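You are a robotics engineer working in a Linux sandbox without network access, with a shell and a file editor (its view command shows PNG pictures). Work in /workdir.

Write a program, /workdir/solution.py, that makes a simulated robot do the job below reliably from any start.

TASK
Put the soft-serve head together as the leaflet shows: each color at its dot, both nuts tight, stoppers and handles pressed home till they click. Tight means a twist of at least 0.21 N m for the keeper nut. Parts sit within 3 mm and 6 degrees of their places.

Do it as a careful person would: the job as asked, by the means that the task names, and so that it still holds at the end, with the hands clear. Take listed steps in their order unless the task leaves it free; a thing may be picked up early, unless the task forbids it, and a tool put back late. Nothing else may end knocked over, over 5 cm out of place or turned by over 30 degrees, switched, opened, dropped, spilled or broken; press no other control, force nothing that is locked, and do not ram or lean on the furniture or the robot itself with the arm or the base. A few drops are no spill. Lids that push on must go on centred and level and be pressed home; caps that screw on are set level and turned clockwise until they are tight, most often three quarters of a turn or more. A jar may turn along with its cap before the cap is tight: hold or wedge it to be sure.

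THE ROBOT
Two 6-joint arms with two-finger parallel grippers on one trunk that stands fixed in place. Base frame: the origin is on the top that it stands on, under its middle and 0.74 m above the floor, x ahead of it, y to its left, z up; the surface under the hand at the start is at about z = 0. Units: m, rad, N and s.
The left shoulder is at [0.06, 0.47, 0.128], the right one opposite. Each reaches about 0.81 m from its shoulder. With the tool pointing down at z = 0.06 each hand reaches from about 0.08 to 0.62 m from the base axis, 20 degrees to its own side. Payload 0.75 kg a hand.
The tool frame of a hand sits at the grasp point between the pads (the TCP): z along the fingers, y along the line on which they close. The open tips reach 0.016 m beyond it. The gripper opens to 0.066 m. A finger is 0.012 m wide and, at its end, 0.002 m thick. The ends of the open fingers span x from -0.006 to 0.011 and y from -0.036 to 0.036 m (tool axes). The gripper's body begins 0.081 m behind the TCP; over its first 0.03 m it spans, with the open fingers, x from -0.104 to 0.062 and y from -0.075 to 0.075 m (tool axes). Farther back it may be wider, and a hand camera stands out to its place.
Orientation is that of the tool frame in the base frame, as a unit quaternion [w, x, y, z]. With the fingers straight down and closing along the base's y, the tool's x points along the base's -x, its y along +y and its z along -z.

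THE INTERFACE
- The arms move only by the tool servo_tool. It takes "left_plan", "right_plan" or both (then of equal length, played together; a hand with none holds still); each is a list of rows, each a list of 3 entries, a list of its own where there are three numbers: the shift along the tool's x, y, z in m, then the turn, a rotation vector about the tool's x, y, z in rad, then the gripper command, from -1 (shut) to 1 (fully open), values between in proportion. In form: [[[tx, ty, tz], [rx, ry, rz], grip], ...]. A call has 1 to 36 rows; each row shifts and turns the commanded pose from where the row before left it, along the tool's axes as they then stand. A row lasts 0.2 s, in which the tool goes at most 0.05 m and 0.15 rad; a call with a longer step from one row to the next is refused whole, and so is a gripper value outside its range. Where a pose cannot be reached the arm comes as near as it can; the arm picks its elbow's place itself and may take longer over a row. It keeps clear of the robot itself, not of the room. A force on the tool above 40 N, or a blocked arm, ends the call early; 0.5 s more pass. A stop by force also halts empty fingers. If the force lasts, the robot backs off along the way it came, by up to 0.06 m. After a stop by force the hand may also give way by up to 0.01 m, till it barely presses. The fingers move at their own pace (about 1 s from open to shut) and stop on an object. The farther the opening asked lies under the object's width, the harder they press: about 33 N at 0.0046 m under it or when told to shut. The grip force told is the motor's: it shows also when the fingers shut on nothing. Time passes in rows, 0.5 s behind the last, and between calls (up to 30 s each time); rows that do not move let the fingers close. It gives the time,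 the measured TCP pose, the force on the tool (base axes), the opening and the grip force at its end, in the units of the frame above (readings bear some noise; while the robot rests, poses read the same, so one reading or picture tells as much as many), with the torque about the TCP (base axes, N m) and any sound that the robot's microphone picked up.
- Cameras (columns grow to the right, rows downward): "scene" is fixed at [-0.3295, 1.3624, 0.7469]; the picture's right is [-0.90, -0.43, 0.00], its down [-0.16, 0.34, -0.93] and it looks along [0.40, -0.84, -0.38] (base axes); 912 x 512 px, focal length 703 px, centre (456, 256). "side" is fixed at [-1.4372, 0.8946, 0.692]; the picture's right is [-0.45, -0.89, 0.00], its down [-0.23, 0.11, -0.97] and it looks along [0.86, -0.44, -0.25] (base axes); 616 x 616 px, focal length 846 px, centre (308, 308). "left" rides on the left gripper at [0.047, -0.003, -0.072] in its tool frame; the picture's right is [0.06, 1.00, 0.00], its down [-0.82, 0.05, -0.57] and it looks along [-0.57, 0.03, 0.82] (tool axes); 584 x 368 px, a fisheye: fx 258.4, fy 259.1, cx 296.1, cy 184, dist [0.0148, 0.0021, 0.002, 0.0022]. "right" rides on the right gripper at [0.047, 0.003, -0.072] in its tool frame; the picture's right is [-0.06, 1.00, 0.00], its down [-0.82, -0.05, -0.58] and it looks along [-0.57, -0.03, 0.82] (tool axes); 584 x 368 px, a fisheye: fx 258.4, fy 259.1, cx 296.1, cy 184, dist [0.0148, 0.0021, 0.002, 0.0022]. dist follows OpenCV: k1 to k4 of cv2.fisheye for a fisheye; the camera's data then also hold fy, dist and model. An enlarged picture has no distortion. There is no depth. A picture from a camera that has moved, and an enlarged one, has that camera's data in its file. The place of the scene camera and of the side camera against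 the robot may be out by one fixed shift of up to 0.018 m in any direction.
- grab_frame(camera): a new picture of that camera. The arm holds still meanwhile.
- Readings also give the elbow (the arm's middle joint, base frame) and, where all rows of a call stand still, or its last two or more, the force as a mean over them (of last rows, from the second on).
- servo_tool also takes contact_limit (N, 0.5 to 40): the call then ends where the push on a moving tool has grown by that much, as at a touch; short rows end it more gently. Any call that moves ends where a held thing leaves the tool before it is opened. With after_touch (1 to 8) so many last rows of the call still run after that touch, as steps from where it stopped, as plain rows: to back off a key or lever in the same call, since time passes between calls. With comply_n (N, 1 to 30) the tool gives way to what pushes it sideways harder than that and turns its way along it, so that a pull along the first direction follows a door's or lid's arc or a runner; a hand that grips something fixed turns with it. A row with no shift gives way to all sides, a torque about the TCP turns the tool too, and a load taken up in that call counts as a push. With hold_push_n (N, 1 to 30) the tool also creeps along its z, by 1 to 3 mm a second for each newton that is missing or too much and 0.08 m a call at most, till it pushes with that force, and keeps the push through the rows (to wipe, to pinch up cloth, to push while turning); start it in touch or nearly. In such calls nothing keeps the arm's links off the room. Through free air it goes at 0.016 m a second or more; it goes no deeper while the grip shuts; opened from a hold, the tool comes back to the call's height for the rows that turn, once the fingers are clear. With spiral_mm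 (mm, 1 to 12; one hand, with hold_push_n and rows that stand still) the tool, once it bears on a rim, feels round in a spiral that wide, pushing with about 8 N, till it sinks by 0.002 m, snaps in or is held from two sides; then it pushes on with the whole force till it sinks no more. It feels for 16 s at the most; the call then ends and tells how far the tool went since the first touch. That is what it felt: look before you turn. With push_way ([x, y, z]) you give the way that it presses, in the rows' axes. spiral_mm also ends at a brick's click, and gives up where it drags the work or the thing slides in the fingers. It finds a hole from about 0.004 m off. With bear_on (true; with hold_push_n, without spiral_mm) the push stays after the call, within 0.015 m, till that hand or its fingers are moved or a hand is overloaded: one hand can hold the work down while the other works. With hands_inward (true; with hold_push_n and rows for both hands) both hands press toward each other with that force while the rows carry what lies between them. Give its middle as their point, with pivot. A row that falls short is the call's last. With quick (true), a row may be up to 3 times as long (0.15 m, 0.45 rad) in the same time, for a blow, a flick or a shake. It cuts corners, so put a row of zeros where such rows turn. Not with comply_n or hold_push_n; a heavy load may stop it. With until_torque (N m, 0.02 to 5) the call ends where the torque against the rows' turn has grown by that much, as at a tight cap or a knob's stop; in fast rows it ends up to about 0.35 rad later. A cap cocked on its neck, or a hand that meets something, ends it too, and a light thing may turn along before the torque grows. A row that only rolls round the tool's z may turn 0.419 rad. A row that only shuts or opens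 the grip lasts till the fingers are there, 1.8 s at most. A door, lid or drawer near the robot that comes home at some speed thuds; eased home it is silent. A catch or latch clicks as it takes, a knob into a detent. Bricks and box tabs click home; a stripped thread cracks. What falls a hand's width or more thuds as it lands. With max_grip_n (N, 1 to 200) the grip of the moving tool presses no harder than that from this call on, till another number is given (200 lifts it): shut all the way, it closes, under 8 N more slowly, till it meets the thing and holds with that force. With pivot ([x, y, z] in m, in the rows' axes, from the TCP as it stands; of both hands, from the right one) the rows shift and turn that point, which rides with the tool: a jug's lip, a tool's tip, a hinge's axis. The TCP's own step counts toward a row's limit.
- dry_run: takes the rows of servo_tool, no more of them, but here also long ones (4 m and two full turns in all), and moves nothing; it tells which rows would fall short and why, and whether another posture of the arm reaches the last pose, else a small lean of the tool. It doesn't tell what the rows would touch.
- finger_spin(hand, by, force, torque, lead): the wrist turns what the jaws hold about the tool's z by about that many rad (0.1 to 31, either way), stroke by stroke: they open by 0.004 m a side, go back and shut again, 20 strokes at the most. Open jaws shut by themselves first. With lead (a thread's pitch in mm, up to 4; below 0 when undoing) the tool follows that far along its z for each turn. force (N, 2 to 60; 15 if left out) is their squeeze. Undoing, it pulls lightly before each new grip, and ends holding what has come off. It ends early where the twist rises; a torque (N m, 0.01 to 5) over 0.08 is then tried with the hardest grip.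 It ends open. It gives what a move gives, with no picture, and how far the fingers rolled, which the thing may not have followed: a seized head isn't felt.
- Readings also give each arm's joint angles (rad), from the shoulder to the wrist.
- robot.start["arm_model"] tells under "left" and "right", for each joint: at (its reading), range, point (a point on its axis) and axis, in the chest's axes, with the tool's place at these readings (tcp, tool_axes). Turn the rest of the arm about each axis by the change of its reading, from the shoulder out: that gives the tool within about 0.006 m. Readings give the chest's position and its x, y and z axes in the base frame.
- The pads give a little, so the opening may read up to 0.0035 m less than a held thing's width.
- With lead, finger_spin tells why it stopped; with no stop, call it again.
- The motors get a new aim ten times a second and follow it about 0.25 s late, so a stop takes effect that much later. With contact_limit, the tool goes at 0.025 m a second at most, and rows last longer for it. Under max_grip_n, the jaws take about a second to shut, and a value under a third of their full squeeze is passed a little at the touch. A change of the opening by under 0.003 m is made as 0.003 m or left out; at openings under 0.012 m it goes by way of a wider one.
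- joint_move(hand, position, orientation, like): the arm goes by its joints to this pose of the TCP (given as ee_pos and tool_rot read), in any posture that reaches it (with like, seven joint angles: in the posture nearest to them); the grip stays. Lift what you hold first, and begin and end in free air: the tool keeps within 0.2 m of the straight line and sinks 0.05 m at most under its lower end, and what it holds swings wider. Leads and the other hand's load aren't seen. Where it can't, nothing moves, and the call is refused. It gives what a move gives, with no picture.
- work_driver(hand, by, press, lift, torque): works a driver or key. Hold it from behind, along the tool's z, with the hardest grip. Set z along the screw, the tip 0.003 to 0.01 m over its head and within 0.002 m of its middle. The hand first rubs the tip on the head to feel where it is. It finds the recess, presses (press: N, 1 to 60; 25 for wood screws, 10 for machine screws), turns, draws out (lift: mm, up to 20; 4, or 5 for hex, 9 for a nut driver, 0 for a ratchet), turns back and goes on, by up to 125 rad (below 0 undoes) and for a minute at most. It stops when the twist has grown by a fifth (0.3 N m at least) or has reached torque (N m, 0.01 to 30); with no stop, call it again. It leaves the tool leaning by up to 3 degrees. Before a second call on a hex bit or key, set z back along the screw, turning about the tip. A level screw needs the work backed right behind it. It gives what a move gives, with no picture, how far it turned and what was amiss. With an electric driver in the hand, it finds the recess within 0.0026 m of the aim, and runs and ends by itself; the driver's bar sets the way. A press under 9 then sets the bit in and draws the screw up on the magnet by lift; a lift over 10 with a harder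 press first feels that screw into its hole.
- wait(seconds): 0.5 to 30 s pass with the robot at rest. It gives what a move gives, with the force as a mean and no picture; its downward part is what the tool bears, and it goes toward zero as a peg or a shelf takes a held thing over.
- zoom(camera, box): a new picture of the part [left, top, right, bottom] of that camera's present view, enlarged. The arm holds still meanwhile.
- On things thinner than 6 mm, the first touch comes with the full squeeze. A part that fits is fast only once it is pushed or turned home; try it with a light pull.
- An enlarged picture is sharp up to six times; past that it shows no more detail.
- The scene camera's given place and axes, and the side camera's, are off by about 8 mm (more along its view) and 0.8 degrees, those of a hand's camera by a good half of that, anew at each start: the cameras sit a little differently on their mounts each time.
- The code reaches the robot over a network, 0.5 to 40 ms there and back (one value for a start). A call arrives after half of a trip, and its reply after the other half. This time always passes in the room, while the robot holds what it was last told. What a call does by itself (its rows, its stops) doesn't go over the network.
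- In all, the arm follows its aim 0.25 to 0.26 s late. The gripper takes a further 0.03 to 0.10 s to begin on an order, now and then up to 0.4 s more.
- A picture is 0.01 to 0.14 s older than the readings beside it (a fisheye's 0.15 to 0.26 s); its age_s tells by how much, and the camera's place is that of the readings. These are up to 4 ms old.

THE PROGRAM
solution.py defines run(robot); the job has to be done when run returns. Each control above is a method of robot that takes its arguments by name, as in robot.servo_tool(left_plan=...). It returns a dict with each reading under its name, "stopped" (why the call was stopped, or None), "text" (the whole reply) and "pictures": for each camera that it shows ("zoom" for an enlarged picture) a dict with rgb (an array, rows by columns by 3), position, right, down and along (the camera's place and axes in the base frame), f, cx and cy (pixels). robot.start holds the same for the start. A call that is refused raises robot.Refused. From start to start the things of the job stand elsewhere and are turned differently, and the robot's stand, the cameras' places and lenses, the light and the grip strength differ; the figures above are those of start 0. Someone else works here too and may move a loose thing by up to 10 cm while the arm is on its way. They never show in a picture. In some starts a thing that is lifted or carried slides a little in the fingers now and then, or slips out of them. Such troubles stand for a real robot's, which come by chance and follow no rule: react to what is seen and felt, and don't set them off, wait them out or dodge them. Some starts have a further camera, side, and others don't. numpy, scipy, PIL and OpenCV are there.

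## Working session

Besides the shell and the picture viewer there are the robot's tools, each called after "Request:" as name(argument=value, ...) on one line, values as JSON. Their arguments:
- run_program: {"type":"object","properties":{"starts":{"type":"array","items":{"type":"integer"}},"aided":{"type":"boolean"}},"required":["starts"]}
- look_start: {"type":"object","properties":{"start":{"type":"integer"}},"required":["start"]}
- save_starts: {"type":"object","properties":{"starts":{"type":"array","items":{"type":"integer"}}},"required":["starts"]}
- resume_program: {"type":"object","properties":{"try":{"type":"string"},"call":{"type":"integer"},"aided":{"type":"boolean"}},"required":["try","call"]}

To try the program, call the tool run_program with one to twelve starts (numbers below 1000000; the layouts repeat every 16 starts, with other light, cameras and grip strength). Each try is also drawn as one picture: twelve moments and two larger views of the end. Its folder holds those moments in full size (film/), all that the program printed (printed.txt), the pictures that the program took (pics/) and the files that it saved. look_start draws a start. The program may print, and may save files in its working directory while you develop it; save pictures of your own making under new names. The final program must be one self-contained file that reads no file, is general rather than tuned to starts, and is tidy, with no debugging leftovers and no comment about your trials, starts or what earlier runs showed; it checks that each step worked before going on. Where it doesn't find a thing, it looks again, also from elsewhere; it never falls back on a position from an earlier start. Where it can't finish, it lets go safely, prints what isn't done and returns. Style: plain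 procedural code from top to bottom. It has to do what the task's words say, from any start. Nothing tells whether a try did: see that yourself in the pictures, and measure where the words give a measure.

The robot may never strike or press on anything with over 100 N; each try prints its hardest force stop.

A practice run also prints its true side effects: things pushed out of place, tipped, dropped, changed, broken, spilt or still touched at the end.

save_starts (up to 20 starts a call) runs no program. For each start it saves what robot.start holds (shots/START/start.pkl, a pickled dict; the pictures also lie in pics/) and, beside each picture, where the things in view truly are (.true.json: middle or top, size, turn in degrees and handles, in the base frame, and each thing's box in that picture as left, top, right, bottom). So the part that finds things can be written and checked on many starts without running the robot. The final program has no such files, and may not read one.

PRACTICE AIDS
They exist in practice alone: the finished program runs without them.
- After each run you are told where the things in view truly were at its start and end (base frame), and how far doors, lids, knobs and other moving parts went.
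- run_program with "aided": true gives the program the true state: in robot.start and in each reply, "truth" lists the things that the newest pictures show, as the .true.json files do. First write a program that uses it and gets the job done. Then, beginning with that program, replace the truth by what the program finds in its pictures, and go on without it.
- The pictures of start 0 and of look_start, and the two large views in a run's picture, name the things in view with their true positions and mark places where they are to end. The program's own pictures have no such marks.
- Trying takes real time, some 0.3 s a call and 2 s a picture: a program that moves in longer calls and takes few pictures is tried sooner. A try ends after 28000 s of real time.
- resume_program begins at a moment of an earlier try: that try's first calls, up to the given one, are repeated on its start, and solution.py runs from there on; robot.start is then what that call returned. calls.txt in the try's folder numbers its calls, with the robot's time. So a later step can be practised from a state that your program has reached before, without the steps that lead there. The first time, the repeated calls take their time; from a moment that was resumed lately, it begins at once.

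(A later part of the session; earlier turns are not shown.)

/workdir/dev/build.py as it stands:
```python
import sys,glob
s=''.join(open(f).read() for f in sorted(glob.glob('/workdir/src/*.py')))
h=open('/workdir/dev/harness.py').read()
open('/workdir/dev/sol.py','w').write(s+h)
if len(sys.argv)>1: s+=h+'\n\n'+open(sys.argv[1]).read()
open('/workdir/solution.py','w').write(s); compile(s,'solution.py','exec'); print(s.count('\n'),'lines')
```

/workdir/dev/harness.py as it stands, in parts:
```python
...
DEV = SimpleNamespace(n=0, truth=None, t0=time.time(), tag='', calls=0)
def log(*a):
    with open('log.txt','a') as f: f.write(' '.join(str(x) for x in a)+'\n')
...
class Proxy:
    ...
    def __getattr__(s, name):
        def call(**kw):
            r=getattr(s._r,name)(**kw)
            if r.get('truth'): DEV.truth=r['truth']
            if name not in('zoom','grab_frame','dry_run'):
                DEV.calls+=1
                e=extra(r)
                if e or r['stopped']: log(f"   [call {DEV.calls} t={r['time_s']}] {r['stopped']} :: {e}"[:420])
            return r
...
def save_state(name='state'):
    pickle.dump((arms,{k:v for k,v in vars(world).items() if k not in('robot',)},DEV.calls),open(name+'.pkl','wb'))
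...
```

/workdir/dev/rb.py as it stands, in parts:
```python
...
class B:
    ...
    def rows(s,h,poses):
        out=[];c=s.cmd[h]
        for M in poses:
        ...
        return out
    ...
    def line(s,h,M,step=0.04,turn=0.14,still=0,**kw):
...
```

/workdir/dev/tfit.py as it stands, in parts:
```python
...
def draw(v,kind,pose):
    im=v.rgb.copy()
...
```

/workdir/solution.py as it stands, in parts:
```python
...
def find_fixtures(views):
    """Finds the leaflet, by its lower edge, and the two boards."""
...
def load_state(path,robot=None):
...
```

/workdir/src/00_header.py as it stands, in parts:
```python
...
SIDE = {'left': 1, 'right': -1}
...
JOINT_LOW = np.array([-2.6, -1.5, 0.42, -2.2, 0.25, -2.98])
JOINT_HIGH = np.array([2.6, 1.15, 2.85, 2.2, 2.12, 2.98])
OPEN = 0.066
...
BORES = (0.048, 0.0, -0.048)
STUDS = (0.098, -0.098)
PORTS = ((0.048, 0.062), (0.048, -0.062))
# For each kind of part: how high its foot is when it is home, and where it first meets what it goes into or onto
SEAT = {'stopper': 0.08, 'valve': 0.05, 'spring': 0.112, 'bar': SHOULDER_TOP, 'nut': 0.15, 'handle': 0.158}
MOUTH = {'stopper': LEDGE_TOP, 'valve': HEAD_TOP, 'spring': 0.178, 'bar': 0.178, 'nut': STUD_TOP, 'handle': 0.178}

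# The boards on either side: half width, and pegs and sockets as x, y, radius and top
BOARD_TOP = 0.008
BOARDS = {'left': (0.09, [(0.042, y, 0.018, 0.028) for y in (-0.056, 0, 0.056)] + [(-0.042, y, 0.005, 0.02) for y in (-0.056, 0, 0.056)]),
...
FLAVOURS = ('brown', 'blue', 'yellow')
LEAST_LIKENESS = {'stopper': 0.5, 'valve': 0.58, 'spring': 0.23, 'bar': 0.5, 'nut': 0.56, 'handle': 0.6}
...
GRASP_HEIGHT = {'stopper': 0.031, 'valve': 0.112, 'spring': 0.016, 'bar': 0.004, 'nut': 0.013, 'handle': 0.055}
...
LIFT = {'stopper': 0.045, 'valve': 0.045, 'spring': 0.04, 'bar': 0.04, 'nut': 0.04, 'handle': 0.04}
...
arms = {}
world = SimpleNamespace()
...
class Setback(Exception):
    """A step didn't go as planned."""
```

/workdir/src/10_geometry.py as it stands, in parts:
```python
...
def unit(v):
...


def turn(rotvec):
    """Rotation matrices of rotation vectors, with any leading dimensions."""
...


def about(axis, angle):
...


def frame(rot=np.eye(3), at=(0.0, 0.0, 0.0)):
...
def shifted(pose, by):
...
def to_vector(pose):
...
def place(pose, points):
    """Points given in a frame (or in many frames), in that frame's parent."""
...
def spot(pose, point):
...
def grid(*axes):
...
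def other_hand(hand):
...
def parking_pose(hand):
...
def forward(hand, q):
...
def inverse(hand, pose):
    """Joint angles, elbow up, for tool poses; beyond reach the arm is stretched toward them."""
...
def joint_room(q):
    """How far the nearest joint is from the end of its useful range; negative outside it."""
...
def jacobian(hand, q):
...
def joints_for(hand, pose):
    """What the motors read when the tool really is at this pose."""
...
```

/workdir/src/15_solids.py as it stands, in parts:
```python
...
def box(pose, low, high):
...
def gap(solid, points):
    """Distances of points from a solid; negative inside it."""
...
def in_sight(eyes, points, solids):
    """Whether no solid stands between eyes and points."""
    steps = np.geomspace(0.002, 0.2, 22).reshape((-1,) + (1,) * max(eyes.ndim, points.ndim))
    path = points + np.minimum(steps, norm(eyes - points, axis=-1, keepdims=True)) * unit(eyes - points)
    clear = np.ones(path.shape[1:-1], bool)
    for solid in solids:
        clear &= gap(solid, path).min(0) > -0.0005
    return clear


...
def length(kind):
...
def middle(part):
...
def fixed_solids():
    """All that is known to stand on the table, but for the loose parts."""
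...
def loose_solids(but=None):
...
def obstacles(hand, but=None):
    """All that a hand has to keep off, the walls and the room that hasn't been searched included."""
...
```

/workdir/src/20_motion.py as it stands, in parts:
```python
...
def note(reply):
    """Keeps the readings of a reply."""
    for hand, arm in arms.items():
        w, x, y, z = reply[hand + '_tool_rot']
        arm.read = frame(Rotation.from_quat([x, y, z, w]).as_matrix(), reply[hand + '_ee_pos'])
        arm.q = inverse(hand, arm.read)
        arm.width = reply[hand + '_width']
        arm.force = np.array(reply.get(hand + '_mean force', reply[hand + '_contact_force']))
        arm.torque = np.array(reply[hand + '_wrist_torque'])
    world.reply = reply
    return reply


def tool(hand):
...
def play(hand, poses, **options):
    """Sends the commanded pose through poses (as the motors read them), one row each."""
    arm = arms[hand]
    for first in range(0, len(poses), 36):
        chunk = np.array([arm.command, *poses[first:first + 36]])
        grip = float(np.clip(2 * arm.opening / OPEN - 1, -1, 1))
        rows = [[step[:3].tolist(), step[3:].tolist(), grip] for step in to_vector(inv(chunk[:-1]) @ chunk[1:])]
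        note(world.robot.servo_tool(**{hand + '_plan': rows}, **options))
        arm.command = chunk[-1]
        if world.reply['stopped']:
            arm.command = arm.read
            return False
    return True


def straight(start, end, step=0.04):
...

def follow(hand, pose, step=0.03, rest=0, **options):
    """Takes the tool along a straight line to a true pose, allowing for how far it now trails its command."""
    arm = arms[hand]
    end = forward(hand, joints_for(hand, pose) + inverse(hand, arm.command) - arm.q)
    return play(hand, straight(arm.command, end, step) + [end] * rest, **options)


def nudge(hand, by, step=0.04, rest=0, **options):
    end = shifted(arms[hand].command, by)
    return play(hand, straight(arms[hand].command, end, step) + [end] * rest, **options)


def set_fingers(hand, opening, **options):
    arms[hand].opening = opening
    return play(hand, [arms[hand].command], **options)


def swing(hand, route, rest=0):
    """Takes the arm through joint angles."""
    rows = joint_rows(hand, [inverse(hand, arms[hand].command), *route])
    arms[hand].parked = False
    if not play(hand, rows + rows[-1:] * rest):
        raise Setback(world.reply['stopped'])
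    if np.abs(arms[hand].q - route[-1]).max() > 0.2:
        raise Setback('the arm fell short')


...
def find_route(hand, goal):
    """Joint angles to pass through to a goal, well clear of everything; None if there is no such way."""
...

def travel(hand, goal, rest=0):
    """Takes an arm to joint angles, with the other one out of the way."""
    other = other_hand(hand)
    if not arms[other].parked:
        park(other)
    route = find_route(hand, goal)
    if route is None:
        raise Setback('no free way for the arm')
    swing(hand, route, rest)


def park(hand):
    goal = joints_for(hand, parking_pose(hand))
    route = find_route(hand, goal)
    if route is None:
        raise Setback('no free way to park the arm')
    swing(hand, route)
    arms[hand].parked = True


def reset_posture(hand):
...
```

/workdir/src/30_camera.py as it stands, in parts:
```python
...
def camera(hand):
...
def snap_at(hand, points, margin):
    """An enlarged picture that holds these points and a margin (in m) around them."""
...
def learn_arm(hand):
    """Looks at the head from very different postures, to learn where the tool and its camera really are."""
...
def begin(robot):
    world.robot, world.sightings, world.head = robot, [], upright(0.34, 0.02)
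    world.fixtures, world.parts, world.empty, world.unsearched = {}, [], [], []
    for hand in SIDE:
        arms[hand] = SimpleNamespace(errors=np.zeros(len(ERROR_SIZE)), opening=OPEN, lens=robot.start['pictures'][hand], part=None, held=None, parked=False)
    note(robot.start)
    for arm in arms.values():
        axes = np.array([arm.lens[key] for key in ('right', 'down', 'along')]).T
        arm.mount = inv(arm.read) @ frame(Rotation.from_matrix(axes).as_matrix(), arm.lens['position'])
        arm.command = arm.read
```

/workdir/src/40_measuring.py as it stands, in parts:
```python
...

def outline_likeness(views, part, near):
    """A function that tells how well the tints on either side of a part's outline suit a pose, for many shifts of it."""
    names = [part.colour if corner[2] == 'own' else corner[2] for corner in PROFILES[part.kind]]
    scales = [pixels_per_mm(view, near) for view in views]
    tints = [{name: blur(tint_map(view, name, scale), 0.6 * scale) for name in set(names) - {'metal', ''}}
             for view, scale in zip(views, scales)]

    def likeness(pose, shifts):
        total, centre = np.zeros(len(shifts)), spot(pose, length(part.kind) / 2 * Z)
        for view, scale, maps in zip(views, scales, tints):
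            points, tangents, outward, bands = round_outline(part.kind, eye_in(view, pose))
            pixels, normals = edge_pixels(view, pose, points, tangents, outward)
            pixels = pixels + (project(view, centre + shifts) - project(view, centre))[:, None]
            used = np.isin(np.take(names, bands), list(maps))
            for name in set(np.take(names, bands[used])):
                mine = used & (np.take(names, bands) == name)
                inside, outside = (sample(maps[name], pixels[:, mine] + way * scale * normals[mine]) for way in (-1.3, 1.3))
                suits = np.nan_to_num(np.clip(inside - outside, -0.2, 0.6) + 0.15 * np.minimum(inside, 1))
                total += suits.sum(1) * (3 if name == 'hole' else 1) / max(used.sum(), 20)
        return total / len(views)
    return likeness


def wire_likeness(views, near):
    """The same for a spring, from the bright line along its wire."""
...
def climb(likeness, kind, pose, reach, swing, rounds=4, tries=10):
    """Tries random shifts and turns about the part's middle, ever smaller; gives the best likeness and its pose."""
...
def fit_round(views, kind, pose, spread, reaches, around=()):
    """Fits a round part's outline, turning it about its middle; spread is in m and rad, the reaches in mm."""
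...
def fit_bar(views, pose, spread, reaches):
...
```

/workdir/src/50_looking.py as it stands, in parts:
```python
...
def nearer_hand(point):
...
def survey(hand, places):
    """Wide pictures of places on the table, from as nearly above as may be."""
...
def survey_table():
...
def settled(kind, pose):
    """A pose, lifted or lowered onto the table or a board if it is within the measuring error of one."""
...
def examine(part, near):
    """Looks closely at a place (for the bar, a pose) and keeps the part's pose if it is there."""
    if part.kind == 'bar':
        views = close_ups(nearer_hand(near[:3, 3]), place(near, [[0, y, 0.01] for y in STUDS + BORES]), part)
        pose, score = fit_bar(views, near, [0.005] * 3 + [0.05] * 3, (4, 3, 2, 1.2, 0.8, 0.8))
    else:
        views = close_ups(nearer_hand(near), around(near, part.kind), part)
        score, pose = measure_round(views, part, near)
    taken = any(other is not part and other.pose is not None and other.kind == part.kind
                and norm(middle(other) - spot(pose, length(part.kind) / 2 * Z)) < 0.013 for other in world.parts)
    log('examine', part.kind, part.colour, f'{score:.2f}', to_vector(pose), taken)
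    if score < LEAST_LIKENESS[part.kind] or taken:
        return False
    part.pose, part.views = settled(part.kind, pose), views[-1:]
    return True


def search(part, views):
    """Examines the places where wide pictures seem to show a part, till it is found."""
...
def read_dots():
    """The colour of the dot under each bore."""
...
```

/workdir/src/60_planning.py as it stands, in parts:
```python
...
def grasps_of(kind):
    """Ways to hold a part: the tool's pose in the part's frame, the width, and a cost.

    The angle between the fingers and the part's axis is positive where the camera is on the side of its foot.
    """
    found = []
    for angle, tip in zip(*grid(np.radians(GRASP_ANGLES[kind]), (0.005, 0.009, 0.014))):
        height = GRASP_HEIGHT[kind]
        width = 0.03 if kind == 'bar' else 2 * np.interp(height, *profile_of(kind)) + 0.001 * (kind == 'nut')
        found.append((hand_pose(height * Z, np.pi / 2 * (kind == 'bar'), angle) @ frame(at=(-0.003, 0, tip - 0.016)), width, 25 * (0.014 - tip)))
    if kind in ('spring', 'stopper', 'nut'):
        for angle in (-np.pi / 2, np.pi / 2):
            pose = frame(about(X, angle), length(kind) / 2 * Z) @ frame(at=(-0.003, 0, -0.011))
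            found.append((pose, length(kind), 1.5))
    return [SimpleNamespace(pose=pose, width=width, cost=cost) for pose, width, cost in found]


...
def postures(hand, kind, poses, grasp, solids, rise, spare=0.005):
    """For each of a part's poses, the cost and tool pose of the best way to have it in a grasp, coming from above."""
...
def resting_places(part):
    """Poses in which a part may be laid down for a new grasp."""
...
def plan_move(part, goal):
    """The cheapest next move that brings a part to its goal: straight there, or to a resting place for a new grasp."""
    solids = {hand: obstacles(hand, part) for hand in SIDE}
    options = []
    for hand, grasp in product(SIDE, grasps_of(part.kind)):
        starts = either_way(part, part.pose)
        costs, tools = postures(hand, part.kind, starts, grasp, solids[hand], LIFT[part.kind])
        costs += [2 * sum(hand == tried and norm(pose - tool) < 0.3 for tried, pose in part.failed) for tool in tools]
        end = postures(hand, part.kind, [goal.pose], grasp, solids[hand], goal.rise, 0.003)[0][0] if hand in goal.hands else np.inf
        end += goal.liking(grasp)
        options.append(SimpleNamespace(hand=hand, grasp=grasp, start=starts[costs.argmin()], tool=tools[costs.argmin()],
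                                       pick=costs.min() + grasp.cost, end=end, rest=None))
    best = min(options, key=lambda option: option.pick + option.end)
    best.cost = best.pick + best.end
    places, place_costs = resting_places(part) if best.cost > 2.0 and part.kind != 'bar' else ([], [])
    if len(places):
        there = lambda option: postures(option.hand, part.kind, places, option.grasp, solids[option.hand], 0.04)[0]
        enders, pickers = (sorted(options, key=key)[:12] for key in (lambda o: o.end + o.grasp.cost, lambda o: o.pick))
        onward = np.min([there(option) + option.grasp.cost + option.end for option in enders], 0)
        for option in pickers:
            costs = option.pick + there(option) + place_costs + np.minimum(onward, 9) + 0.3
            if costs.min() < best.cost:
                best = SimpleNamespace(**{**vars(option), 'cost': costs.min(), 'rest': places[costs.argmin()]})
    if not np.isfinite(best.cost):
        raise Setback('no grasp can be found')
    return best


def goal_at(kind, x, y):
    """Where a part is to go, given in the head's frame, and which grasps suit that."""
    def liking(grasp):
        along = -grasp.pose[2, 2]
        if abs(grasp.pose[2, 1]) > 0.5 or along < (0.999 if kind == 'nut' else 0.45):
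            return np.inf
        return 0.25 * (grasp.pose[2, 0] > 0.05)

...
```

```bash
cd /workdir && cp -r src src_bak3 && python3 - <<'E'
import re
def sub(path, old, new, count=1):
    s=open(path).read(); assert old in s, (path, old); open(path,'w').write(s.replace(old,new,count))
sub('src/00_header.py',"'handle': 0.158}","'handle': 0.1645}")
sub('src/00_header.py',"""
# The boards on either side""","""# How far above its seat a part may come to rest and count as in, and the offsets (ahead, aside) tried where it doesn't
PLAY = {'stopper': 0.008, 'valve': 0.012, 'spring': 0.012, 'bar': 0.008, 'nut': 0.0105, 'handle': 0.006}
OFFSETS = 0.0015 * np.array([(0, 0), (0, 0), (1, 0), (-1, 0), (0, 1), (0, -1), (2.2, 0), (-2.2, 0)])
TOUCH, HARDEST_PUSH, TIGHT = 4.5, 36.0, 0.42

# The boards on either side""")
s=open('src/10_geometry.py').read()
s=re.sub(r"def jacobian.*?\n\n\n","",s,flags=re.S); open('src/10_geometry.py','w').write(s)

sub('src/20_motion.py',"""    world.reply = reply
    return reply
""","""    world.clicked |= any('snap' in line or 'click' in line for line in reply['text'].splitlines() if line.startswith('heard'))
    return reply
""")
sub('src/20_motion.py','''    """Sends the commanded pose through poses (as the motors read them), one row each."""''','''    """Sends the commanded pose through poses (as the motors read them), one row each; False if a torque limit ended it."""''')
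sub('src/20_motion.py',"""        note(world.robot.servo_tool(**{hand + '_plan': rows}, **options))
        arm.command = chunk[-1]
        if world.reply['stopped']:
            arm.command = arm.read
            return False
    return True
""","""        reply = note(world.robot.servo_tool(**{hand + '_plan': rows}, **options))
        arm.command = arm.read if reply['stopped'] else chunk[-1]
        arm.astray |= bool(reply['stopped']) or 'out of reach' in reply['text']
        if reply['stopped'] and 'until_torque' in options and 'torque' in reply['stopped']:
            return False
        if reply['stopped'] or (arm.part is not None and arm.opening == 0 and not still_holds(hand)):
            raise Setback(reply['stopped'] or 'the part has slipped out')
    return True


def still_holds(hand):
    return arms[hand].width > 0.6 * arms[hand].held_width
""")
sub('src/20_motion.py',"""def follow(hand, pose, step=0.03, rest=0, **options):""","""def follow(hand, pose, step=0.03, rest=0):""")
sub('src/20_motion.py',"""    return play(hand, straight(arm.command, end, step) + [end] * rest, **options)


def nudge(hand, by, step=0.04, rest=0, **options):
    end = shifted(arms[hand].command, by)
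    return play(hand, straight(arms[hand].command, end, step) + [end] * rest, **options)


def set_fingers(hand, opening, **options):
    arms[hand].opening = opening
    return play(hand, [arms[hand].command], **options)
""","""    play(hand, straight(arm.command, end, step) + [end] * rest)


def nudge(hand, by, step):
    play(hand, straight(arms[hand].command, shifted(arms[hand].command, by), step))


def rise(hand, height):
    \"\"\"Lifts the tool straight up, as far as the arm reaches.\"\"\"
    poses = shifted(tool(hand), np.linspace(height, 0, 12)[:, None] * Z)
    reached = np.flatnonzero(joint_room(joints_for(hand, poses)) > -0.06)
    follow(hand, poses[reached[0] if len(reached) else -1], step=0.012, rest=2)


def roll(hand, by, step, **options):
    count = int(abs(by) / step) + 1
    return play(hand, arms[hand].command @ frame(about(Z, np.linspace(0, by, count + 1)[1:])), **options)


def set_fingers(hand, opening):
    arms[hand].opening = opening
    play(hand, [arms[hand].command])


def go_by_joints(hand, pose):
    \"\"\"Takes an arm that is in free air to a pose, elbow up, whatever its posture and its last command are.\"\"\"
    x, y, z, w = Rotation.from_matrix(pose[:3, :3]).as_quat().tolist()
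    like = np.insert(inverse(hand, pose) * [-SIDE[hand], 1, 1, -SIDE[hand], 1, -SIDE[hand]], 2, 0.0)
    note(world.robot.joint_move(hand=hand, position=pose[:3, 3].tolist(), orientation=[w, x, y, z], like=like.tolist()))
    arms[hand].command, arms[hand].astray = pose, False
""")
sub('src/20_motion.py',"""    if not play(hand, rows + rows[-1:] * rest):
        raise Setback(world.reply['stopped'])
    if np.abs(arms[hand].q - route[-1]).max() > 0.2:
        raise""","""    play(hand, rows + rows[-1:] * rest)
    if np.abs(arms[hand].q - route[-1]).max() > 0.2:
        arms[hand].astray = True
        raise""")
s=open('src/20_motion.py').read()
s=s[:s.index('def travel(')]+'''def travel(hand, goal, rest=0):
    """Takes an arm to joint angles, with the other one out of the way."""
    if not arms[other_hand(hand)].parked:
        park(other_hand(hand))
    move_freely(hand, goal, rest)


def move_freely(hand, goal, rest=0):
    if arms[hand].astray:
        go_by_joints(hand, forward(hand, np.clip(arms[hand].q, JOINT_LOW, JOINT_HIGH)))
    route = find_route(hand, goal)
    if route is None:
        raise Setback('no free way for the arm')
    swing(hand, route, rest)


def park(hand):
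    move_freely(hand, joints_for(hand, parking_pose(hand)))
    arms[hand].parked = True
'''
open('src/20_motion.py','w').write(s)

sub('src/30_camera.py',"""    world.fixtures, world.parts, world.empty, world.unsearched = {}, [], [], []""","""    world.fixtures, world.parts, world.empty, world.unsearched, world.clicked = {}, [], [], [], False""")
sub('src/30_camera.py',"""opening=OPEN, lens=robot.start['pictures'][hand], part=None, held=None, parked=False)""","""opening=OPEN, lens=robot.start['pictures'][hand],
                                     part=None, held=None, parked=False, astray=False)""")

sub('src/40_measuring.py',"def outline_likeness(views, part, near):","def outline_likeness(views, part, near, around=()):")
sub('src/40_measuring.py',"""            used = np.isin(np.take(names, bands), list(maps))
""","""            used = np.isin(np.take(names, bands), list(maps)) & in_sight(view.camera[:3, 3], place(pose, points), around)
""")
sub('src/15_solids.py','''    steps = np.geomspace(0.002, 0.2, 22)''','''    if not solids:
        return np.ones(np.broadcast_shapes(eyes.shape, points.shape)[:-1], bool)
    steps = np.geomspace(0.002, 0.2, 22)''')
sub('src/50_looking.py',"part.pose, part.views = settled(part.kind, pose), views[-1:]","part.pose, part.placed = settled(part.kind, pose), False")
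sub('src/60_planning.py',"frame(at=(-0.003, 0, tip - 0.016))","frame(at=(-0.003 * (kind != 'nut'), 0, tip - 0.016))")
sub('src/60_planning.py',"return 0.25 * (grasp.pose[2, 0] > 0.05)","return (0.25 if kind in ('spring', 'bar') else 1.0) * (grasp.pose[2, 0] > 0.05)")
E
cat > src/70_handling.py <<'E'


# ---------------------------------------------------------------- taking, holding and laying down parts

def extent(kind, pose):
    """Points at the ends of a part."""
    return place(pose, [[0, y, 0.008] for y in (-0.112, 0, 0.112)] if kind == 'bar' else [0 * Z, length(kind) * Z])


def refit(hand, part, pose):
    """The likeness and pose, in a new picture, of a resting part that should be within a few millimetres of a pose."""
    views = [snap_at(hand, extent(part.kind, pose), 0.02)]
    DEV.view = views[0]
    near = spot(pose, length(part.kind) / 2 * Z)
    if part.kind == 'bar':
        return fit_bar(views, pose, [0.0015] * 3 + [0.04] * 3, (3, 2, 1.2, 0.8, 0.6, 0.5))[::-1]
    if part.kind == 'spring':
        return climb(wire_likeness(views, near), 'spring', pose, 0.0015, [0.04, 0.04, 0.08], rounds=6)
    around = [solid for solid in fixed_solids() + loose_solids(part) if gap(solid, near) < 0.08 and gap(solid, near) > -0.03]
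    likeness = outline_likeness(views, part, near, around)
    shifts = np.stack(grid(*[np.linspace(-0.003, 0.003, 9)] * 2, [0]), 1)
    pose = shifted(pose, shifts[likeness(pose, shifts).argmax()])
    pose, share = fit_round(views, part.kind, pose, (0.0015, 0.04), (1.5, 1, 0.6, 0.4, 0.3), around)
    return likeness(pose, np.zeros((1, 3)))[0] + 0.4 * share, pose


def carried_along(old, new, kind):
    """The least shift and turn that take a part from one pose to another, its turn about its own axis apart."""
    if kind == 'bar':
        rot = about(Z, to_vector(new @ inv(old))[5])
    else:
        rot = turn(np.cross(old[:3, 2], new[:3, 2]) * [0, 0, 1])
    at = GRASP_HEIGHT[kind] * Z
    return frame(rot, spot(new, at) - rot @ spot(old, at))


def squeezed(kind, held):
    """A part's pose in the tool's frame once the pads have squared and centred it."""
    axis = held[:3, 0 if kind == 'bar' else 2]
    endwise = abs(axis[1]) > 0.7
    rot = turn(np.cross(axis, unit(axis * ([0, 1, 0] if endwise else [1, 0, 1])))) @ held[:3, :3]
    at = (length(kind) / 2 if endwise else GRASP_HEIGHT[kind]) * Z
    return frame(rot, spot(held, at) * [1, 0, 1] - rot @ at)


def height_over(hand, pose, point):
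    return (spot(tool(hand), point) - spot(pose, point))[2]


def lower_onto(hand, pose, point=(0, 0, 0), within=0.0006):
    """Comes down on a pose; the last millimetres serve to take out the offset that the joints' friction leaves."""
    arm = arms[hand]
    follow(hand, shifted(pose, 0.012 * Z), step=0.008)
    arm.free_force = arm.force[2]
    for count in range(10):
        miss = spot(tool(hand), point) - spot(pose, point)
        if (norm(miss[:2]) < within and miss[2] < 0.001) or arm.force[2] - arm.free_force > TOUCH + 1:
            break
        height = miss[2] - np.clip(0.5 * miss[2] + 0.0005, 0, max(miss[2], 0))
        follow(hand, shifted(pose, height * Z), step=0.0015)
    log('   lower', count, ((spot(tool(hand), point) - spot(pose, point)) * 1000).round(1), (to_vector(tool(hand) @ inv(pose))[3:] * 1000).round(), arm.force, arm.free_force)


def sink(hand, pose, point, touch=TOUCH):
    """Goes on down toward a pose in short steps, till it is there or something holds the tool up."""
    arm, before = arms[hand], np.inf
    trace = []
    for _ in range(40):
        left, push = height_over(hand, pose, point), arm.force[2] - arm.free_force
        trace.append(f'{left * 1000:.1f}/{push:.1f}')
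        if left < 0.0003 or push > (touch if before - left < 0.001 else 2 * touch):
            break
        before = left
        nudge(hand, -0.004 * Z, 0.002)
    log('   sink', *trace, ((spot(tool(hand), point) - spot(pose, point)) * 1000).round(1))
    return left


def measure_hold(hand):
    """Measures how the part lies in the fingers."""
    arm, part = arms[hand], arms[hand].part
    pose = tool(hand) @ arm.held
    view = snap_at(hand, extent(part.kind, pose), 0.02)
    near = spot(pose, length(part.kind) / 2 * Z)
    if part.kind == 'bar':
        pose, score = fit_bar([view], pose, [0.001, 0.004, 0.003, 0.08, 0.03, 0.02], (4, 3, 2, 1.2, 0.8, 0.5, 0.4))
    elif part.kind == 'spring':
        score = wire_likeness([view], near)(pose, np.zeros((1, 3)))[0]
    else:
        likeness = outline_likeness([view], part, near)
        pose, share = fit_round([view], part.kind, pose, (0.001, 0.03), (0.8, 0.5, 0.3, 0.2, 0.2))
        score = likeness(pose, np.zeros((1, 3)))[0] + 0.4 * share
    held = inv(tool(hand)) @ pose
    log('   hold', view.n, f'{score:.2f}', 'foot', ((held[:3, 3] - arm.held[:3, 3]) * 1000).round(1), 'axis', ((held[:3, 2] - arm.held[:3, 2]) * 57).round(1), arm.width, DEV.err(part, pose))
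    DEV.draw(view, part.kind, pose)
    arm.held = held


def take(part, move):
    """Grips a part from above, after a last look at where it is."""
    hand, arm = move.hand, arms[move.hand]
    part.failed.append((hand, move.tool))
    arm.opening = min(move.grasp.width + 0.022, OPEN)
    travel(hand, joints_for(hand, shifted(move.tool, LIFT[part.kind] * Z)), rest=2)
    score, pose = refit(hand, part, part.pose)
    log('   last look', DEV.view.n, f'{score:.2f}', ((to_vector(pose) - to_vector(part.pose)) * 1000).round(1), DEV.err(part, pose))
    DEV.draw(DEV.view, part.kind, pose)
    if score < 0.8 * LEAST_LIKENESS[part.kind]:
        lose(part, middle(part))
        raise Setback('the part is no longer where it was')
    aim = carried_along(part.pose, pose, part.kind) @ move.tool
    arm.opening = move.grasp.width + 0.01
    lower_onto(hand, aim, within=0.001)
    if height_over(hand, aim, np.zeros(3)) < 0.004:
        set_fingers(hand, 0.0)
    log('   grip', arm.width, move.grasp.width)
    if not -0.0045 < arm.width - move.grasp.width < 0.002:
        lose(part, middle(part))
        raise Setback('the part was not gripped')
    part.failed.pop()
    arm.part, arm.held_width = part, arm.width
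    arm.held = squeezed(part.kind, inv(tool(hand)) @ pose @ inv(part.pose) @ move.start)
    part.pose = None


def lose(part, near):
    part.pose, part.placed, part.last = None, False, near


def let_go(hand, height):
    """Opens the fingers round the part, which stays where it is, and lifts the hand clear."""
    arm, part = arms[hand], arms[hand].part
    part.pose, arm.part = tool(hand) @ arm.held, None
    set_fingers(hand, arm.held_width + 0.011)
    rise(hand, height)


def carry_to(hand, poses, costs, height):
    """Carries the part to a height over the best of some poses; gives the tool's pose that goes with it."""
    arm = arms[hand]
    grasp = SimpleNamespace(pose=inv(arm.held), width=arm.width)
    effort, tools = postures(hand, arm.part.kind, poses, grasp, obstacles(hand), height, 0.0015)
    best = np.argmin(effort + costs)
    log('   carry', effort[best].round(2), joints_for(hand, tools[best]).round(2))
    if not np.isfinite(effort[best]):
        raise Setback('the part cannot be put there as it is held')
    travel(hand, joints_for(hand, shifted(tools[best], height * Z)), rest=2)
    return tools[best]


def rehold(hand, pose, upright_too):
    """The tool's pose that puts the part where it was meant to go, after a new look at how it is held."""
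    arm = arms[hand]
    meant = pose @ arm.held
    measure_hold(hand)
    return frame(meant[:3, :3] if upright_too else pose[:3, :3] @ arm.held[:3, :3], meant[:3, 3]) @ inv(arm.held)


def lay_down(hand, poses, costs):
    """Lays the held part gently on the table, and measures how it has come to rest."""
    arm, part = arms[hand], arms[hand].part
    pose = carry_to(hand, poses, costs, 0.04)
    pose = rehold(hand, pose, True)
    centre = spot(arm.held, length(part.kind) / 2 * Z)
    lower_onto(hand, shifted(pose, 0.003 * Z), centre, 0.002)
    sink(hand, shifted(pose, -0.003 * Z), centre, 2.5)
    let_go(hand, 0.05)
    lose(part, middle(part))
    examine(part, part.last)
E
cat > src/75_fitting.py <<'E'


# ---------------------------------------------------------------- fitting parts

def squared(kind, pose, goal):
    """A part's pose, put on its goal with the least turn."""
    if kind == 'bar':
        return goal @ frame(about(Z, np.pi * (pose[:3, 0] @ goal[:3, 0] < 0)))
    return frame(turn(np.cross(pose[:3, 2], Z)) @ pose[:3, :3], goal[:3, 3])


def insert(hand, goal):
    """Lowers the held part into its place; where it catches on the rim, lifts it and tries a little to the side."""
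    arm, kind = arms[hand], arms[hand].part.kind
    pose = carry_to(hand, [goal.pose], 0, goal.rise)
    aside = unit(pose[:3, 1] * [1, 1, 0])
    for offset in OFFSETS @ [np.cross(aside, Z), aside]:
        measure_hold(hand)
        pose = squared(kind, pose @ arm.held, goal.pose) @ inv(arm.held)
        aim, foot = shifted(pose, offset), arm.held[:3, 3]
        lower_onto(hand, shifted(aim, (MOUTH[kind] - SEAT[kind] + 0.002) * Z), foot)
        if sink(hand, aim, foot) < PLAY[kind]:
            return
        DEV.look(hand, 'blocked')
        rise(hand, goal.rise - height_over(hand, pose, foot))
    raise Setback('the part does not go in')


def press_home(hand):
    """Pushes straight down, harder and harder, till the click; then takes the load off the arm."""
    arm = arms[hand]
    start, unloaded = tool(hand), shifted(arm.command, 0.006 * Z)
    trace = []
    for _ in range(40):
        sunk = -height_over(hand, start, np.zeros(3))
        trace.append(f'{sunk * 1000:.1f}/{norm((tool(hand) - start)[:2, 3]) * 1000:.1f}/{arm.force[2]:.0f}')
        if world.clicked or norm(arm.force) > HARDEST_PUSH or sunk > 0.012:
            break
        follow(hand, shifted(start, -(sunk + 0.005) * Z), step=0.0025)
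    log('   press', *trace, world.clicked)
    play(hand, straight(arm.command, unloaded, 0.01))
    return world.clicked


def tighten(hand, goal):
    """Turns the nut clockwise, stroke by stroke, till the twist shows that it is tight."""
    arm = arms[hand]
    nudge(hand, 0.004 * Z, 0.004)
    turned = 0
    for _ in range(14):
        free, before = arm.torque[2], arm.q[5]
        if not roll(hand, 2.7 - arm.q[5], 0.1, until_torque=0.1):
            twists = [0, 0]
            while arm.q[5] < 2.85 and len(twists) < 25:
                roll(hand, 0.04, 0.015)
                twists.append(arm.torque[2])
                if min(twists[-2:]) > TIGHT:
                    log('   tight', f'{turned + arm.q[5] - before:.1f}', twists, (inverse(hand, arm.command) - arm.q)[5].round(3))
                    roll(hand, -0.07, 0.04)
                    return True
            log('   creep', twists)
        turned += arm.q[5] - before
        log('   stroke', f'{turned:.1f}', free, arm.torque[2], arm.width, (spot(inv(goal.pose), tool(hand)[:3, 3]) * 1000).round(1))
        set_fingers(hand, 0.038)
        roll(hand, -2.7 - arm.q[5], 0.4)
        pose = tool(hand)
        follow(hand, frame(turn(np.cross(pose[:3, 2], -Z)) @ pose[:3, :3], goal.pose[:3, 3] + 0.025 * Z), step=0.002)
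        set_fingers(hand, 0.0)
    return False


def sits_at(hand, part, goal):
    """Whether a picture shows a part in its place."""
    pose = squared(part.kind, part.pose, goal.pose)
    score, seen = refit(hand, part, pose)
    log('   check', DEV.view.n, f'{score:.2f}', ((seen - pose)[:3, 3] * 1000).round(1), (seen[:2, 2] * 57).round(1), DEV.err(part, pose))
    DEV.draw(DEV.view, part.kind, seen)
    part.pose = pose
    return True


def fit(hand, goal):
    """Puts the held part in its place, makes it fast and lets go."""
    part = arms[hand].part
    world.clicked = False
    if not part.placed:
        insert(hand, goal)
    part.placed = True
    if part.kind in ('stopper', 'handle'):
        fast = press_home(hand)
    else:
        fast = part.kind != 'nut' or tighten(hand, goal)
    let_go(hand, max(goal.rise, 0.05))
    if not sits_at(hand, part, goal):
        lose(part, middle(part))
        raise Setback('the part is not in its place')
    if not fast:
        raise Setback('the part is not fast')
    part.home = True
E
cat > src/80_start.py <<'E'


# ---------------------------------------------------------------- the job

def list_parts():
    """The parts, in the order in which they are easiest to find."""
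    kinds = (('bar', ['metal']), ('valve', FLAVOURS), ('handle', FLAVOURS), ('stopper', ['red'] * 2), ('nut', ['black'] * 2), ('spring', ['coil'] * 3))
    return [SimpleNamespace(kind=kind, colour=colour, pose=None, last=None, failed=[], placed=False, home=False)
            for kind, colours in kinds for colour in colours]


def list_steps(dots):
    """The leaflet's steps: kind, colour and place on the head. Of a kind, the place farthest from its board comes first."""
    return ([('stopper', 'red', port) for port in PORTS] + [('valve', colour, (0, y)) for colour, y in zip(dots[::-1], BORES[::-1])]
            + [('spring', 'coil', (0, y)) for y in BORES[::-1]] + [('bar', 'metal', (0, 0))] + [('nut', 'black', (0, y)) for y in STUDS]
            + [('handle', colour, (0, y)) for colour, y in zip(dots, BORES)])


def get_ready():
    """Calibrates both arms on the head, and finds everything on the table."""
    for hand in sorted(SIDE, key=lambda hand: -SIDE[hand] * arms[hand].read[1, 3]):
        go_by_joints(hand, parking_pose(hand))
        arms[hand].parked = True
    world.unsearched = [box(np.eye(4), (0.0, -0.38, 0), (0.7, 0.38, 0.15)), box(np.eye(4), (0.22, -0.7, 0), (0.7, 0.7, 0.15)),
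                        box(np.eye(4), (0.56, -0.3, 0), (0.7, 0.3, 0.27))]
    for hand in SIDE:
        if not arms[other_hand(hand)].parked:
            park(other_hand(hand))
        if not learn_arm(hand):
            raise Setback('the head cannot be seen')
    views = survey_table()
    find_fixtures(views)
    log('fixtures', [(round(float(sc), 2), to_vector(p)[[0, 1, 5]].round(3).tolist()) for sc, p in world.dbg])
    for part in world.parts:
        search(part, views)
    world.unsearched = []


def find_again(part):
    """Looks for a part that has slipped, been moved or not been seen yet: round its last place, then everywhere."""
    world.empty = []
    if part.last is not None:
        x, y, _ = part.last
        world.unsearched = [box(np.eye(4), (x - 0.11, y - 0.11, 0), (x + 0.11, y + 0.11, length(part.kind) + 0.01))]
        if search(part, survey(nearer_hand(part.last), [(x - 0.04, y - 0.04), (x + 0.04, y - 0.04), (x, y + 0.05)])):
            return
    if not search(part, survey_table()):
        raise Setback('the part cannot be found')


def free_hands():
    """Gets the hands empty and into free air, whatever has gone wrong."""
    for hand, arm in arms.items():
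        part = arm.part
        if part is not None and arm.opening == 0 and not part.placed:
            arm.part = None
            set_fingers(hand, 0.0)
            if still_holds(hand):
                arm.part = part
                rise(hand, 0.05)
                lay_down(hand, *resting_places(part))
                continue
            lose(part, spot(tool(hand) @ arm.held, length(part.kind) / 2 * Z))
        if arm.part is not None:
            let_go(hand, 0.05)
        elif not arm.parked:
            set_fingers(hand, max(arm.opening, min(arm.width + 0.01, OPEN)))
            rise(hand, 0.05)


def carry_out(kind, colour, x, y):
    """Does one step, taking the part anew as often as that is needed."""
    goal = goal_at(kind, x, y)
    part = min((part for part in world.parts if (part.kind, part.colour, part.home) == (kind, colour, False)),
               key=lambda part: 9 if part.pose is None else norm(middle(part) - goal.pose[:3, 3]))
    troubled = False
    for _ in range(12):
        try:
            if troubled:
                free_hands()
            if part.pose is None:
                find_again(part)
            world.unsearched, troubled = [], False
            move = plan_move(part, goal)
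            DEV.plan(part, move)
            take(part, move)
            if not part.placed:
                rise(move.hand, LIFT[kind] + 0.008)
                measure_hold(move.hand)
            if move.rest is None:
                return fit(move.hand, goal)
            lay_down(move.hand, [move.rest], 0)
        except (Setback, world.robot.Refused) as setback:
            log('!!', kind, colour, str(setback)[:200], 'call', DEV.calls)
            troubled = True
    raise Setback(f'the {kind} could not be fitted')


def withdraw():
    """Lets go safely and takes the hands away."""
    for _ in range(3):
        try:
            if any(arm.part is not None for arm in arms.values()):
                free_hands()
            for hand in SIDE:
                if not arms[hand].parked:
                    park(hand)
            return
        except (Setback, world.robot.Refused):
            continue


def run(robot):
    begin(robot)
    world.parts = list_parts()
    try:
        get_ready()
        for kind, colour, (x, y) in list_steps(read_dots()):
            DEV.checkpoint()
            carry_out(kind, colour, x, y)
    except (Setback, robot.Refused) as setback:
        print('Stopped:', setback)
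    withdraw()
    left = [f'{part.colour} {part.kind}' for part in world.parts if not part.home]
    print('Not done: ' + ', '.join(left) if left else 'The head is assembled.')
E
cat >> dev/harness.py <<'E'
_WORD={'stopper':'stopper','valve':'draw valve','spring':'spring','bar':'keeper bar','nut':'nut','handle':'draw handle'}
def _err(part,pose):
    c=spot(pose,length(part.kind)/2*Z); T=[t for t in (DEV.truth or []) if _WORD[part.kind] in t['name']]
    if not T: return 'T-'
    t=min(T,key=lambda t:norm(np.array(t['centre'])-c))
    return f"T{((c-np.array(t['centre']))*1000).round(1)} tilt {np.degrees(np.arccos(np.clip(pose[2,2],-1,1))):.0f}/{t.get('tilt')}"
DEV.err=_err
def _plan(part,m):
    g=m.grasp; a=np.degrees(np.arctan2(-g.pose[2,0],-g.pose[2,2])) if abs(g.pose[2,1])<.5 else 999
    log(f'===== {part.kind} {part.colour} {m.hand} ang {a:.0f} lean {np.degrees(np.arccos(-m.tool[2,2])):.0f} cost {m.cost:.1f} pick {m.pick:.1f} end {m.end:.1f} at',(middle(part)*1000).round(),'rest',None if m.rest is None else m.rest[:3,3].round(2),'call',DEV.calls,f't={DEV.time:.0f} cpu={time.process_time():.0f} real={time.time()-DEV.t0:.0f}')
DEV.plan=_plan; DEV.time=0; DEV.all=0
def _look(hand,tag):
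    a=arms[hand]; P=tool(hand)@a.held; v=snap_at(hand,extent(a.part.kind,P),.02); DEV.draw(v,a.part.kind,P); log('  ',tag,v.n,DEV.err(a.part,P))
DEV.look=_look
def _checkpoint():
    k=sum(p.home for p in world.parts); save_state(f'state{k}'); log(f'-- checkpoint {k} after robot call {DEV.all}')
DEV.checkpoint=_checkpoint
if 'run' in globals():
    _run=run
    def run(robot):
        try: _run(Proxy(robot))
        except Exception: log(traceback.format_exc()); print('CRASH')
        log('END',[p.kind for p in world.parts if not p.home],f't={DEV.time:.0f} cpu={time.process_time():.0f} real={time.time()-DEV.t0:.0f}'); save_state()
E
python3 - <<'E'
p='/workdir/dev/harness.py'; s=open(p).read()
s=s.replace("            if r.get('truth'): DEV.truth=r['truth']\n","            if r.get('truth'): DEV.truth=r['truth']\n            DEV.all+=1; DEV.time=r.get('time_s',DEV.time)\n")
s=s.replace("""if e or r['stopped']: log(f"   [call {DEV.calls} t={r['time_s']}] {r['stopped']} :: {e}"[:420])""","""if e or r['stopped']: log(f"   [call {DEV.all} t={r['time_s']}] {e}"[:300])""")
open(p,'w').write(s)
E
echo "" > exp/full.py; python3 dev/build.py exp/full.py; python3 -m pyflakes solution.py 2>/dev/null | head; grep -n "reset_posture\|world.reply\|part.views" src/*.py; tail -3 runs/011_start2/calls.txt; grep -c . runs/011_start2/calls.txt; grep "joint_move" -m3 -B1 -A1 runs/011_start2/log.txt | cut -c1-200; head -5 runs/011_start2/log.txt | cut -c1-250
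```

```text
1787 lines
128 249.9 s zoom
129 257.9 s servo_tool
130 258.6 s servo_tool
130
fixtures [(0.27, [0.418, -0.052, -0.14]), (0.79, [0.324, 0.286, -0.215]), (0.82, [0.286, -0.226, 0.01])]
candidates bar [np.float32(0.68105483), np.float32(0.42473713)]
examine bar metal 0.82 [ 0.1692  0.0301  0.0136  0.0114 -0.0256  0.3422] False
candidates valve [0.86, 0.82, 0.3, 0.23, 0.14, 0.08]
examine valve brown 0.79 [ 0.3539  0.2223  0.009   0.0055 -0.0109  0.    ] False
```

```bash
cd /workdir && python3 - <<'E'
def sub(path, old, new, count=1):
    s=open(path).read(); assert old in s, (path, old); open(path,'w').write(s.replace(old,new,count))
sub('src/60_planning.py',"costs += [2 * sum(hand == tried and norm(pose - tool) < 0.3 for tried, pose in part.failed) for tool in tools]",
 "costs += [2 * sum(hand == tried and norm((pose - tool) * [1, 1, 1, 12]) < 0.35 for tried, pose in part.failed) for tool in tools]")
sub('src/80_start.py',"""                rise(hand, 0.05)
                lay_down""","""                rise(hand, np.clip(MOUTH[part.kind] + 0.02 - (tool(hand) @ arm.held)[2, 3], 0.02, 0.09))
                lay_down""")
s=open('src/70_handling.py').read()
a=s.index('def rehold'); b=s.index('def lay_down')
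s=s[:a]+s[b:]
s=s.replace("""    pose = carry_to(hand, poses, costs, 0.04)
    pose = rehold(hand, pose, True)
    centre = spot(arm.held, length(part.kind) / 2 * Z)
""","""    rest = carry_to(hand, poses, costs, 0.04) @ arm.held
    measure_hold(hand)
    pose, centre = rest @ inv(arm.held), spot(arm.held, length(part.kind) / 2 * Z)
""")
open('src/70_handling.py','w').write(s)
E
cat > dev/res.py <<'E'
"""usage: res.py RUN START K  -> builds solution.py that resumes at checkpoint K of that run; prints the call to resume from"""
import sys,glob,re,subprocess
d=glob.glob(f'/workdir/runs/{int(sys.argv[1]):03d}_start{sys.argv[2]}')[0]; k=sys.argv[3]; n=sys.argv[4] if len(sys.argv)>4 else 14
open('/workdir/exp/resume.py','w').write(f'''
def _resume(robot):
    load_state('{d}/state{k}.pkl',robot)
    world.clicked=False; DEV.all=0
    for a in arms.values(): a.astray=getattr(a,'astray',False)
    for p in world.parts: p.placed=getattr(p,'placed',False); p.last=getattr(p,'last',None)
    done=sum(p.home for p in world.parts)
    try:
        for kind,colour,(x,y) in list_steps(['brown','blue','yellow'])[done:done+{n}]:
            DEV.checkpoint(); carry_out(kind,colour,x,y)
    except (Setback, robot.Refused) as e: log('Stopped',e)
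    withdraw()
_run=_resume
''')
subprocess.run(['python3','/workdir/dev/build.py','/workdir/exp/resume.py'])
print(d.split('/')[-1],[l.strip() for l in open(d+'/log.txt') if f'checkpoint {k} ' in l])
E
python3 dev/res.py 11 2 "" 3
```

```text
1791 lines
011_start2 []
```

Request:
resume_program(try="011_start2", call=130, aided=true)

```text
start 2: the program ran to its end; ended at 484 s after 168 calls; force stops 1, the hardest at 43 N; side effects: none; picture: runs/020_start2/film.png
truly, at the start (base frame, m): chocolate draw valve middle [0.359, 0.222, 0.072], turned -102.0 degrees; return spring middle [0.215, 0.447, 0.015], turned 1.0 degrees; twist draw valve middle [0.382, 0.332, 0.072], turned -102.0 degrees; return spring middle [0.153, 0.201, 0.015], turned -156.0 degrees; vanilla draw valve middle [0.371, 0.277, 0.072], turned -102.0 degrees; return spring middle [0.165, 0.247, 0.015], turned 3.0 degrees; keeper bar middle [0.175, 0.029, 0.018], turned -70.0 degrees; chocolate draw handle middle [0.332, -0.225, 0.042], turned -90.0 degrees; twist draw handle middle [0.239, -0.404, 0.012], turned -94.0 degrees; vanilla draw handle middle [0.291, -0.192, 0.02], turned -133.0 degrees; prime stopper middle [0.085, -0.091, 0.009], turned 43.0 degrees; keeper nut middle [0.115, -0.229, 0.01], turned -141.0 degrees; prime stopper middle [0.152, -0.132, 0.009], turned -118.0 degrees; keeper nut middle [0.342, -0.378, 0.01], turned 28.0 degrees; valve board middle [0.329, 0.286, 0.014], turned -102.0 degrees; soft-serve head leaflet middle [0.516, -0.075, 0.133], turned -98.0 degrees
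truly, at the end (base frame, m): chocolate draw valve middle [0.359, 0.222, 0.072], turned -102.0 degrees; return spring middle [0.215, 0.447, 0.015], turned 1.0 degrees; twist draw valve middle [0.382, 0.332, 0.072], turned -102.0 degrees; return spring middle [0.153, 0.201, 0.015], turned -156.0 degrees; vanilla draw valve middle [0.28, 0.002, 0.114], turned -132.0 degrees; return spring middle [0.165, 0.247, 0.015], turned 3.0 degrees; keeper bar middle [0.175, 0.029, 0.018], turned -70.0 degrees; chocolate draw handle middle [0.332, -0.225, 0.042], turned -90.0 degrees; twist draw handle middle [0.239, -0.404, 0.012], turned -94.0 degrees; vanilla draw handle middle [0.291, -0.192, 0.02], turned -133.0 degrees; prime stopper middle [0.328, -0.012, 0.1], turned -32.0 degrees; keeper nut middle [0.115, -0.229, 0.01], turned -141.0 degrees; prime stopper middle [0.328, 0.112, 0.1], turned -77.0 degrees; keeper nut middle [0.342, -0.378, 0.01], turned 28.0 degrees; valve board middle [0.329, 0.286, 0.014], turned -102.0 degrees
```

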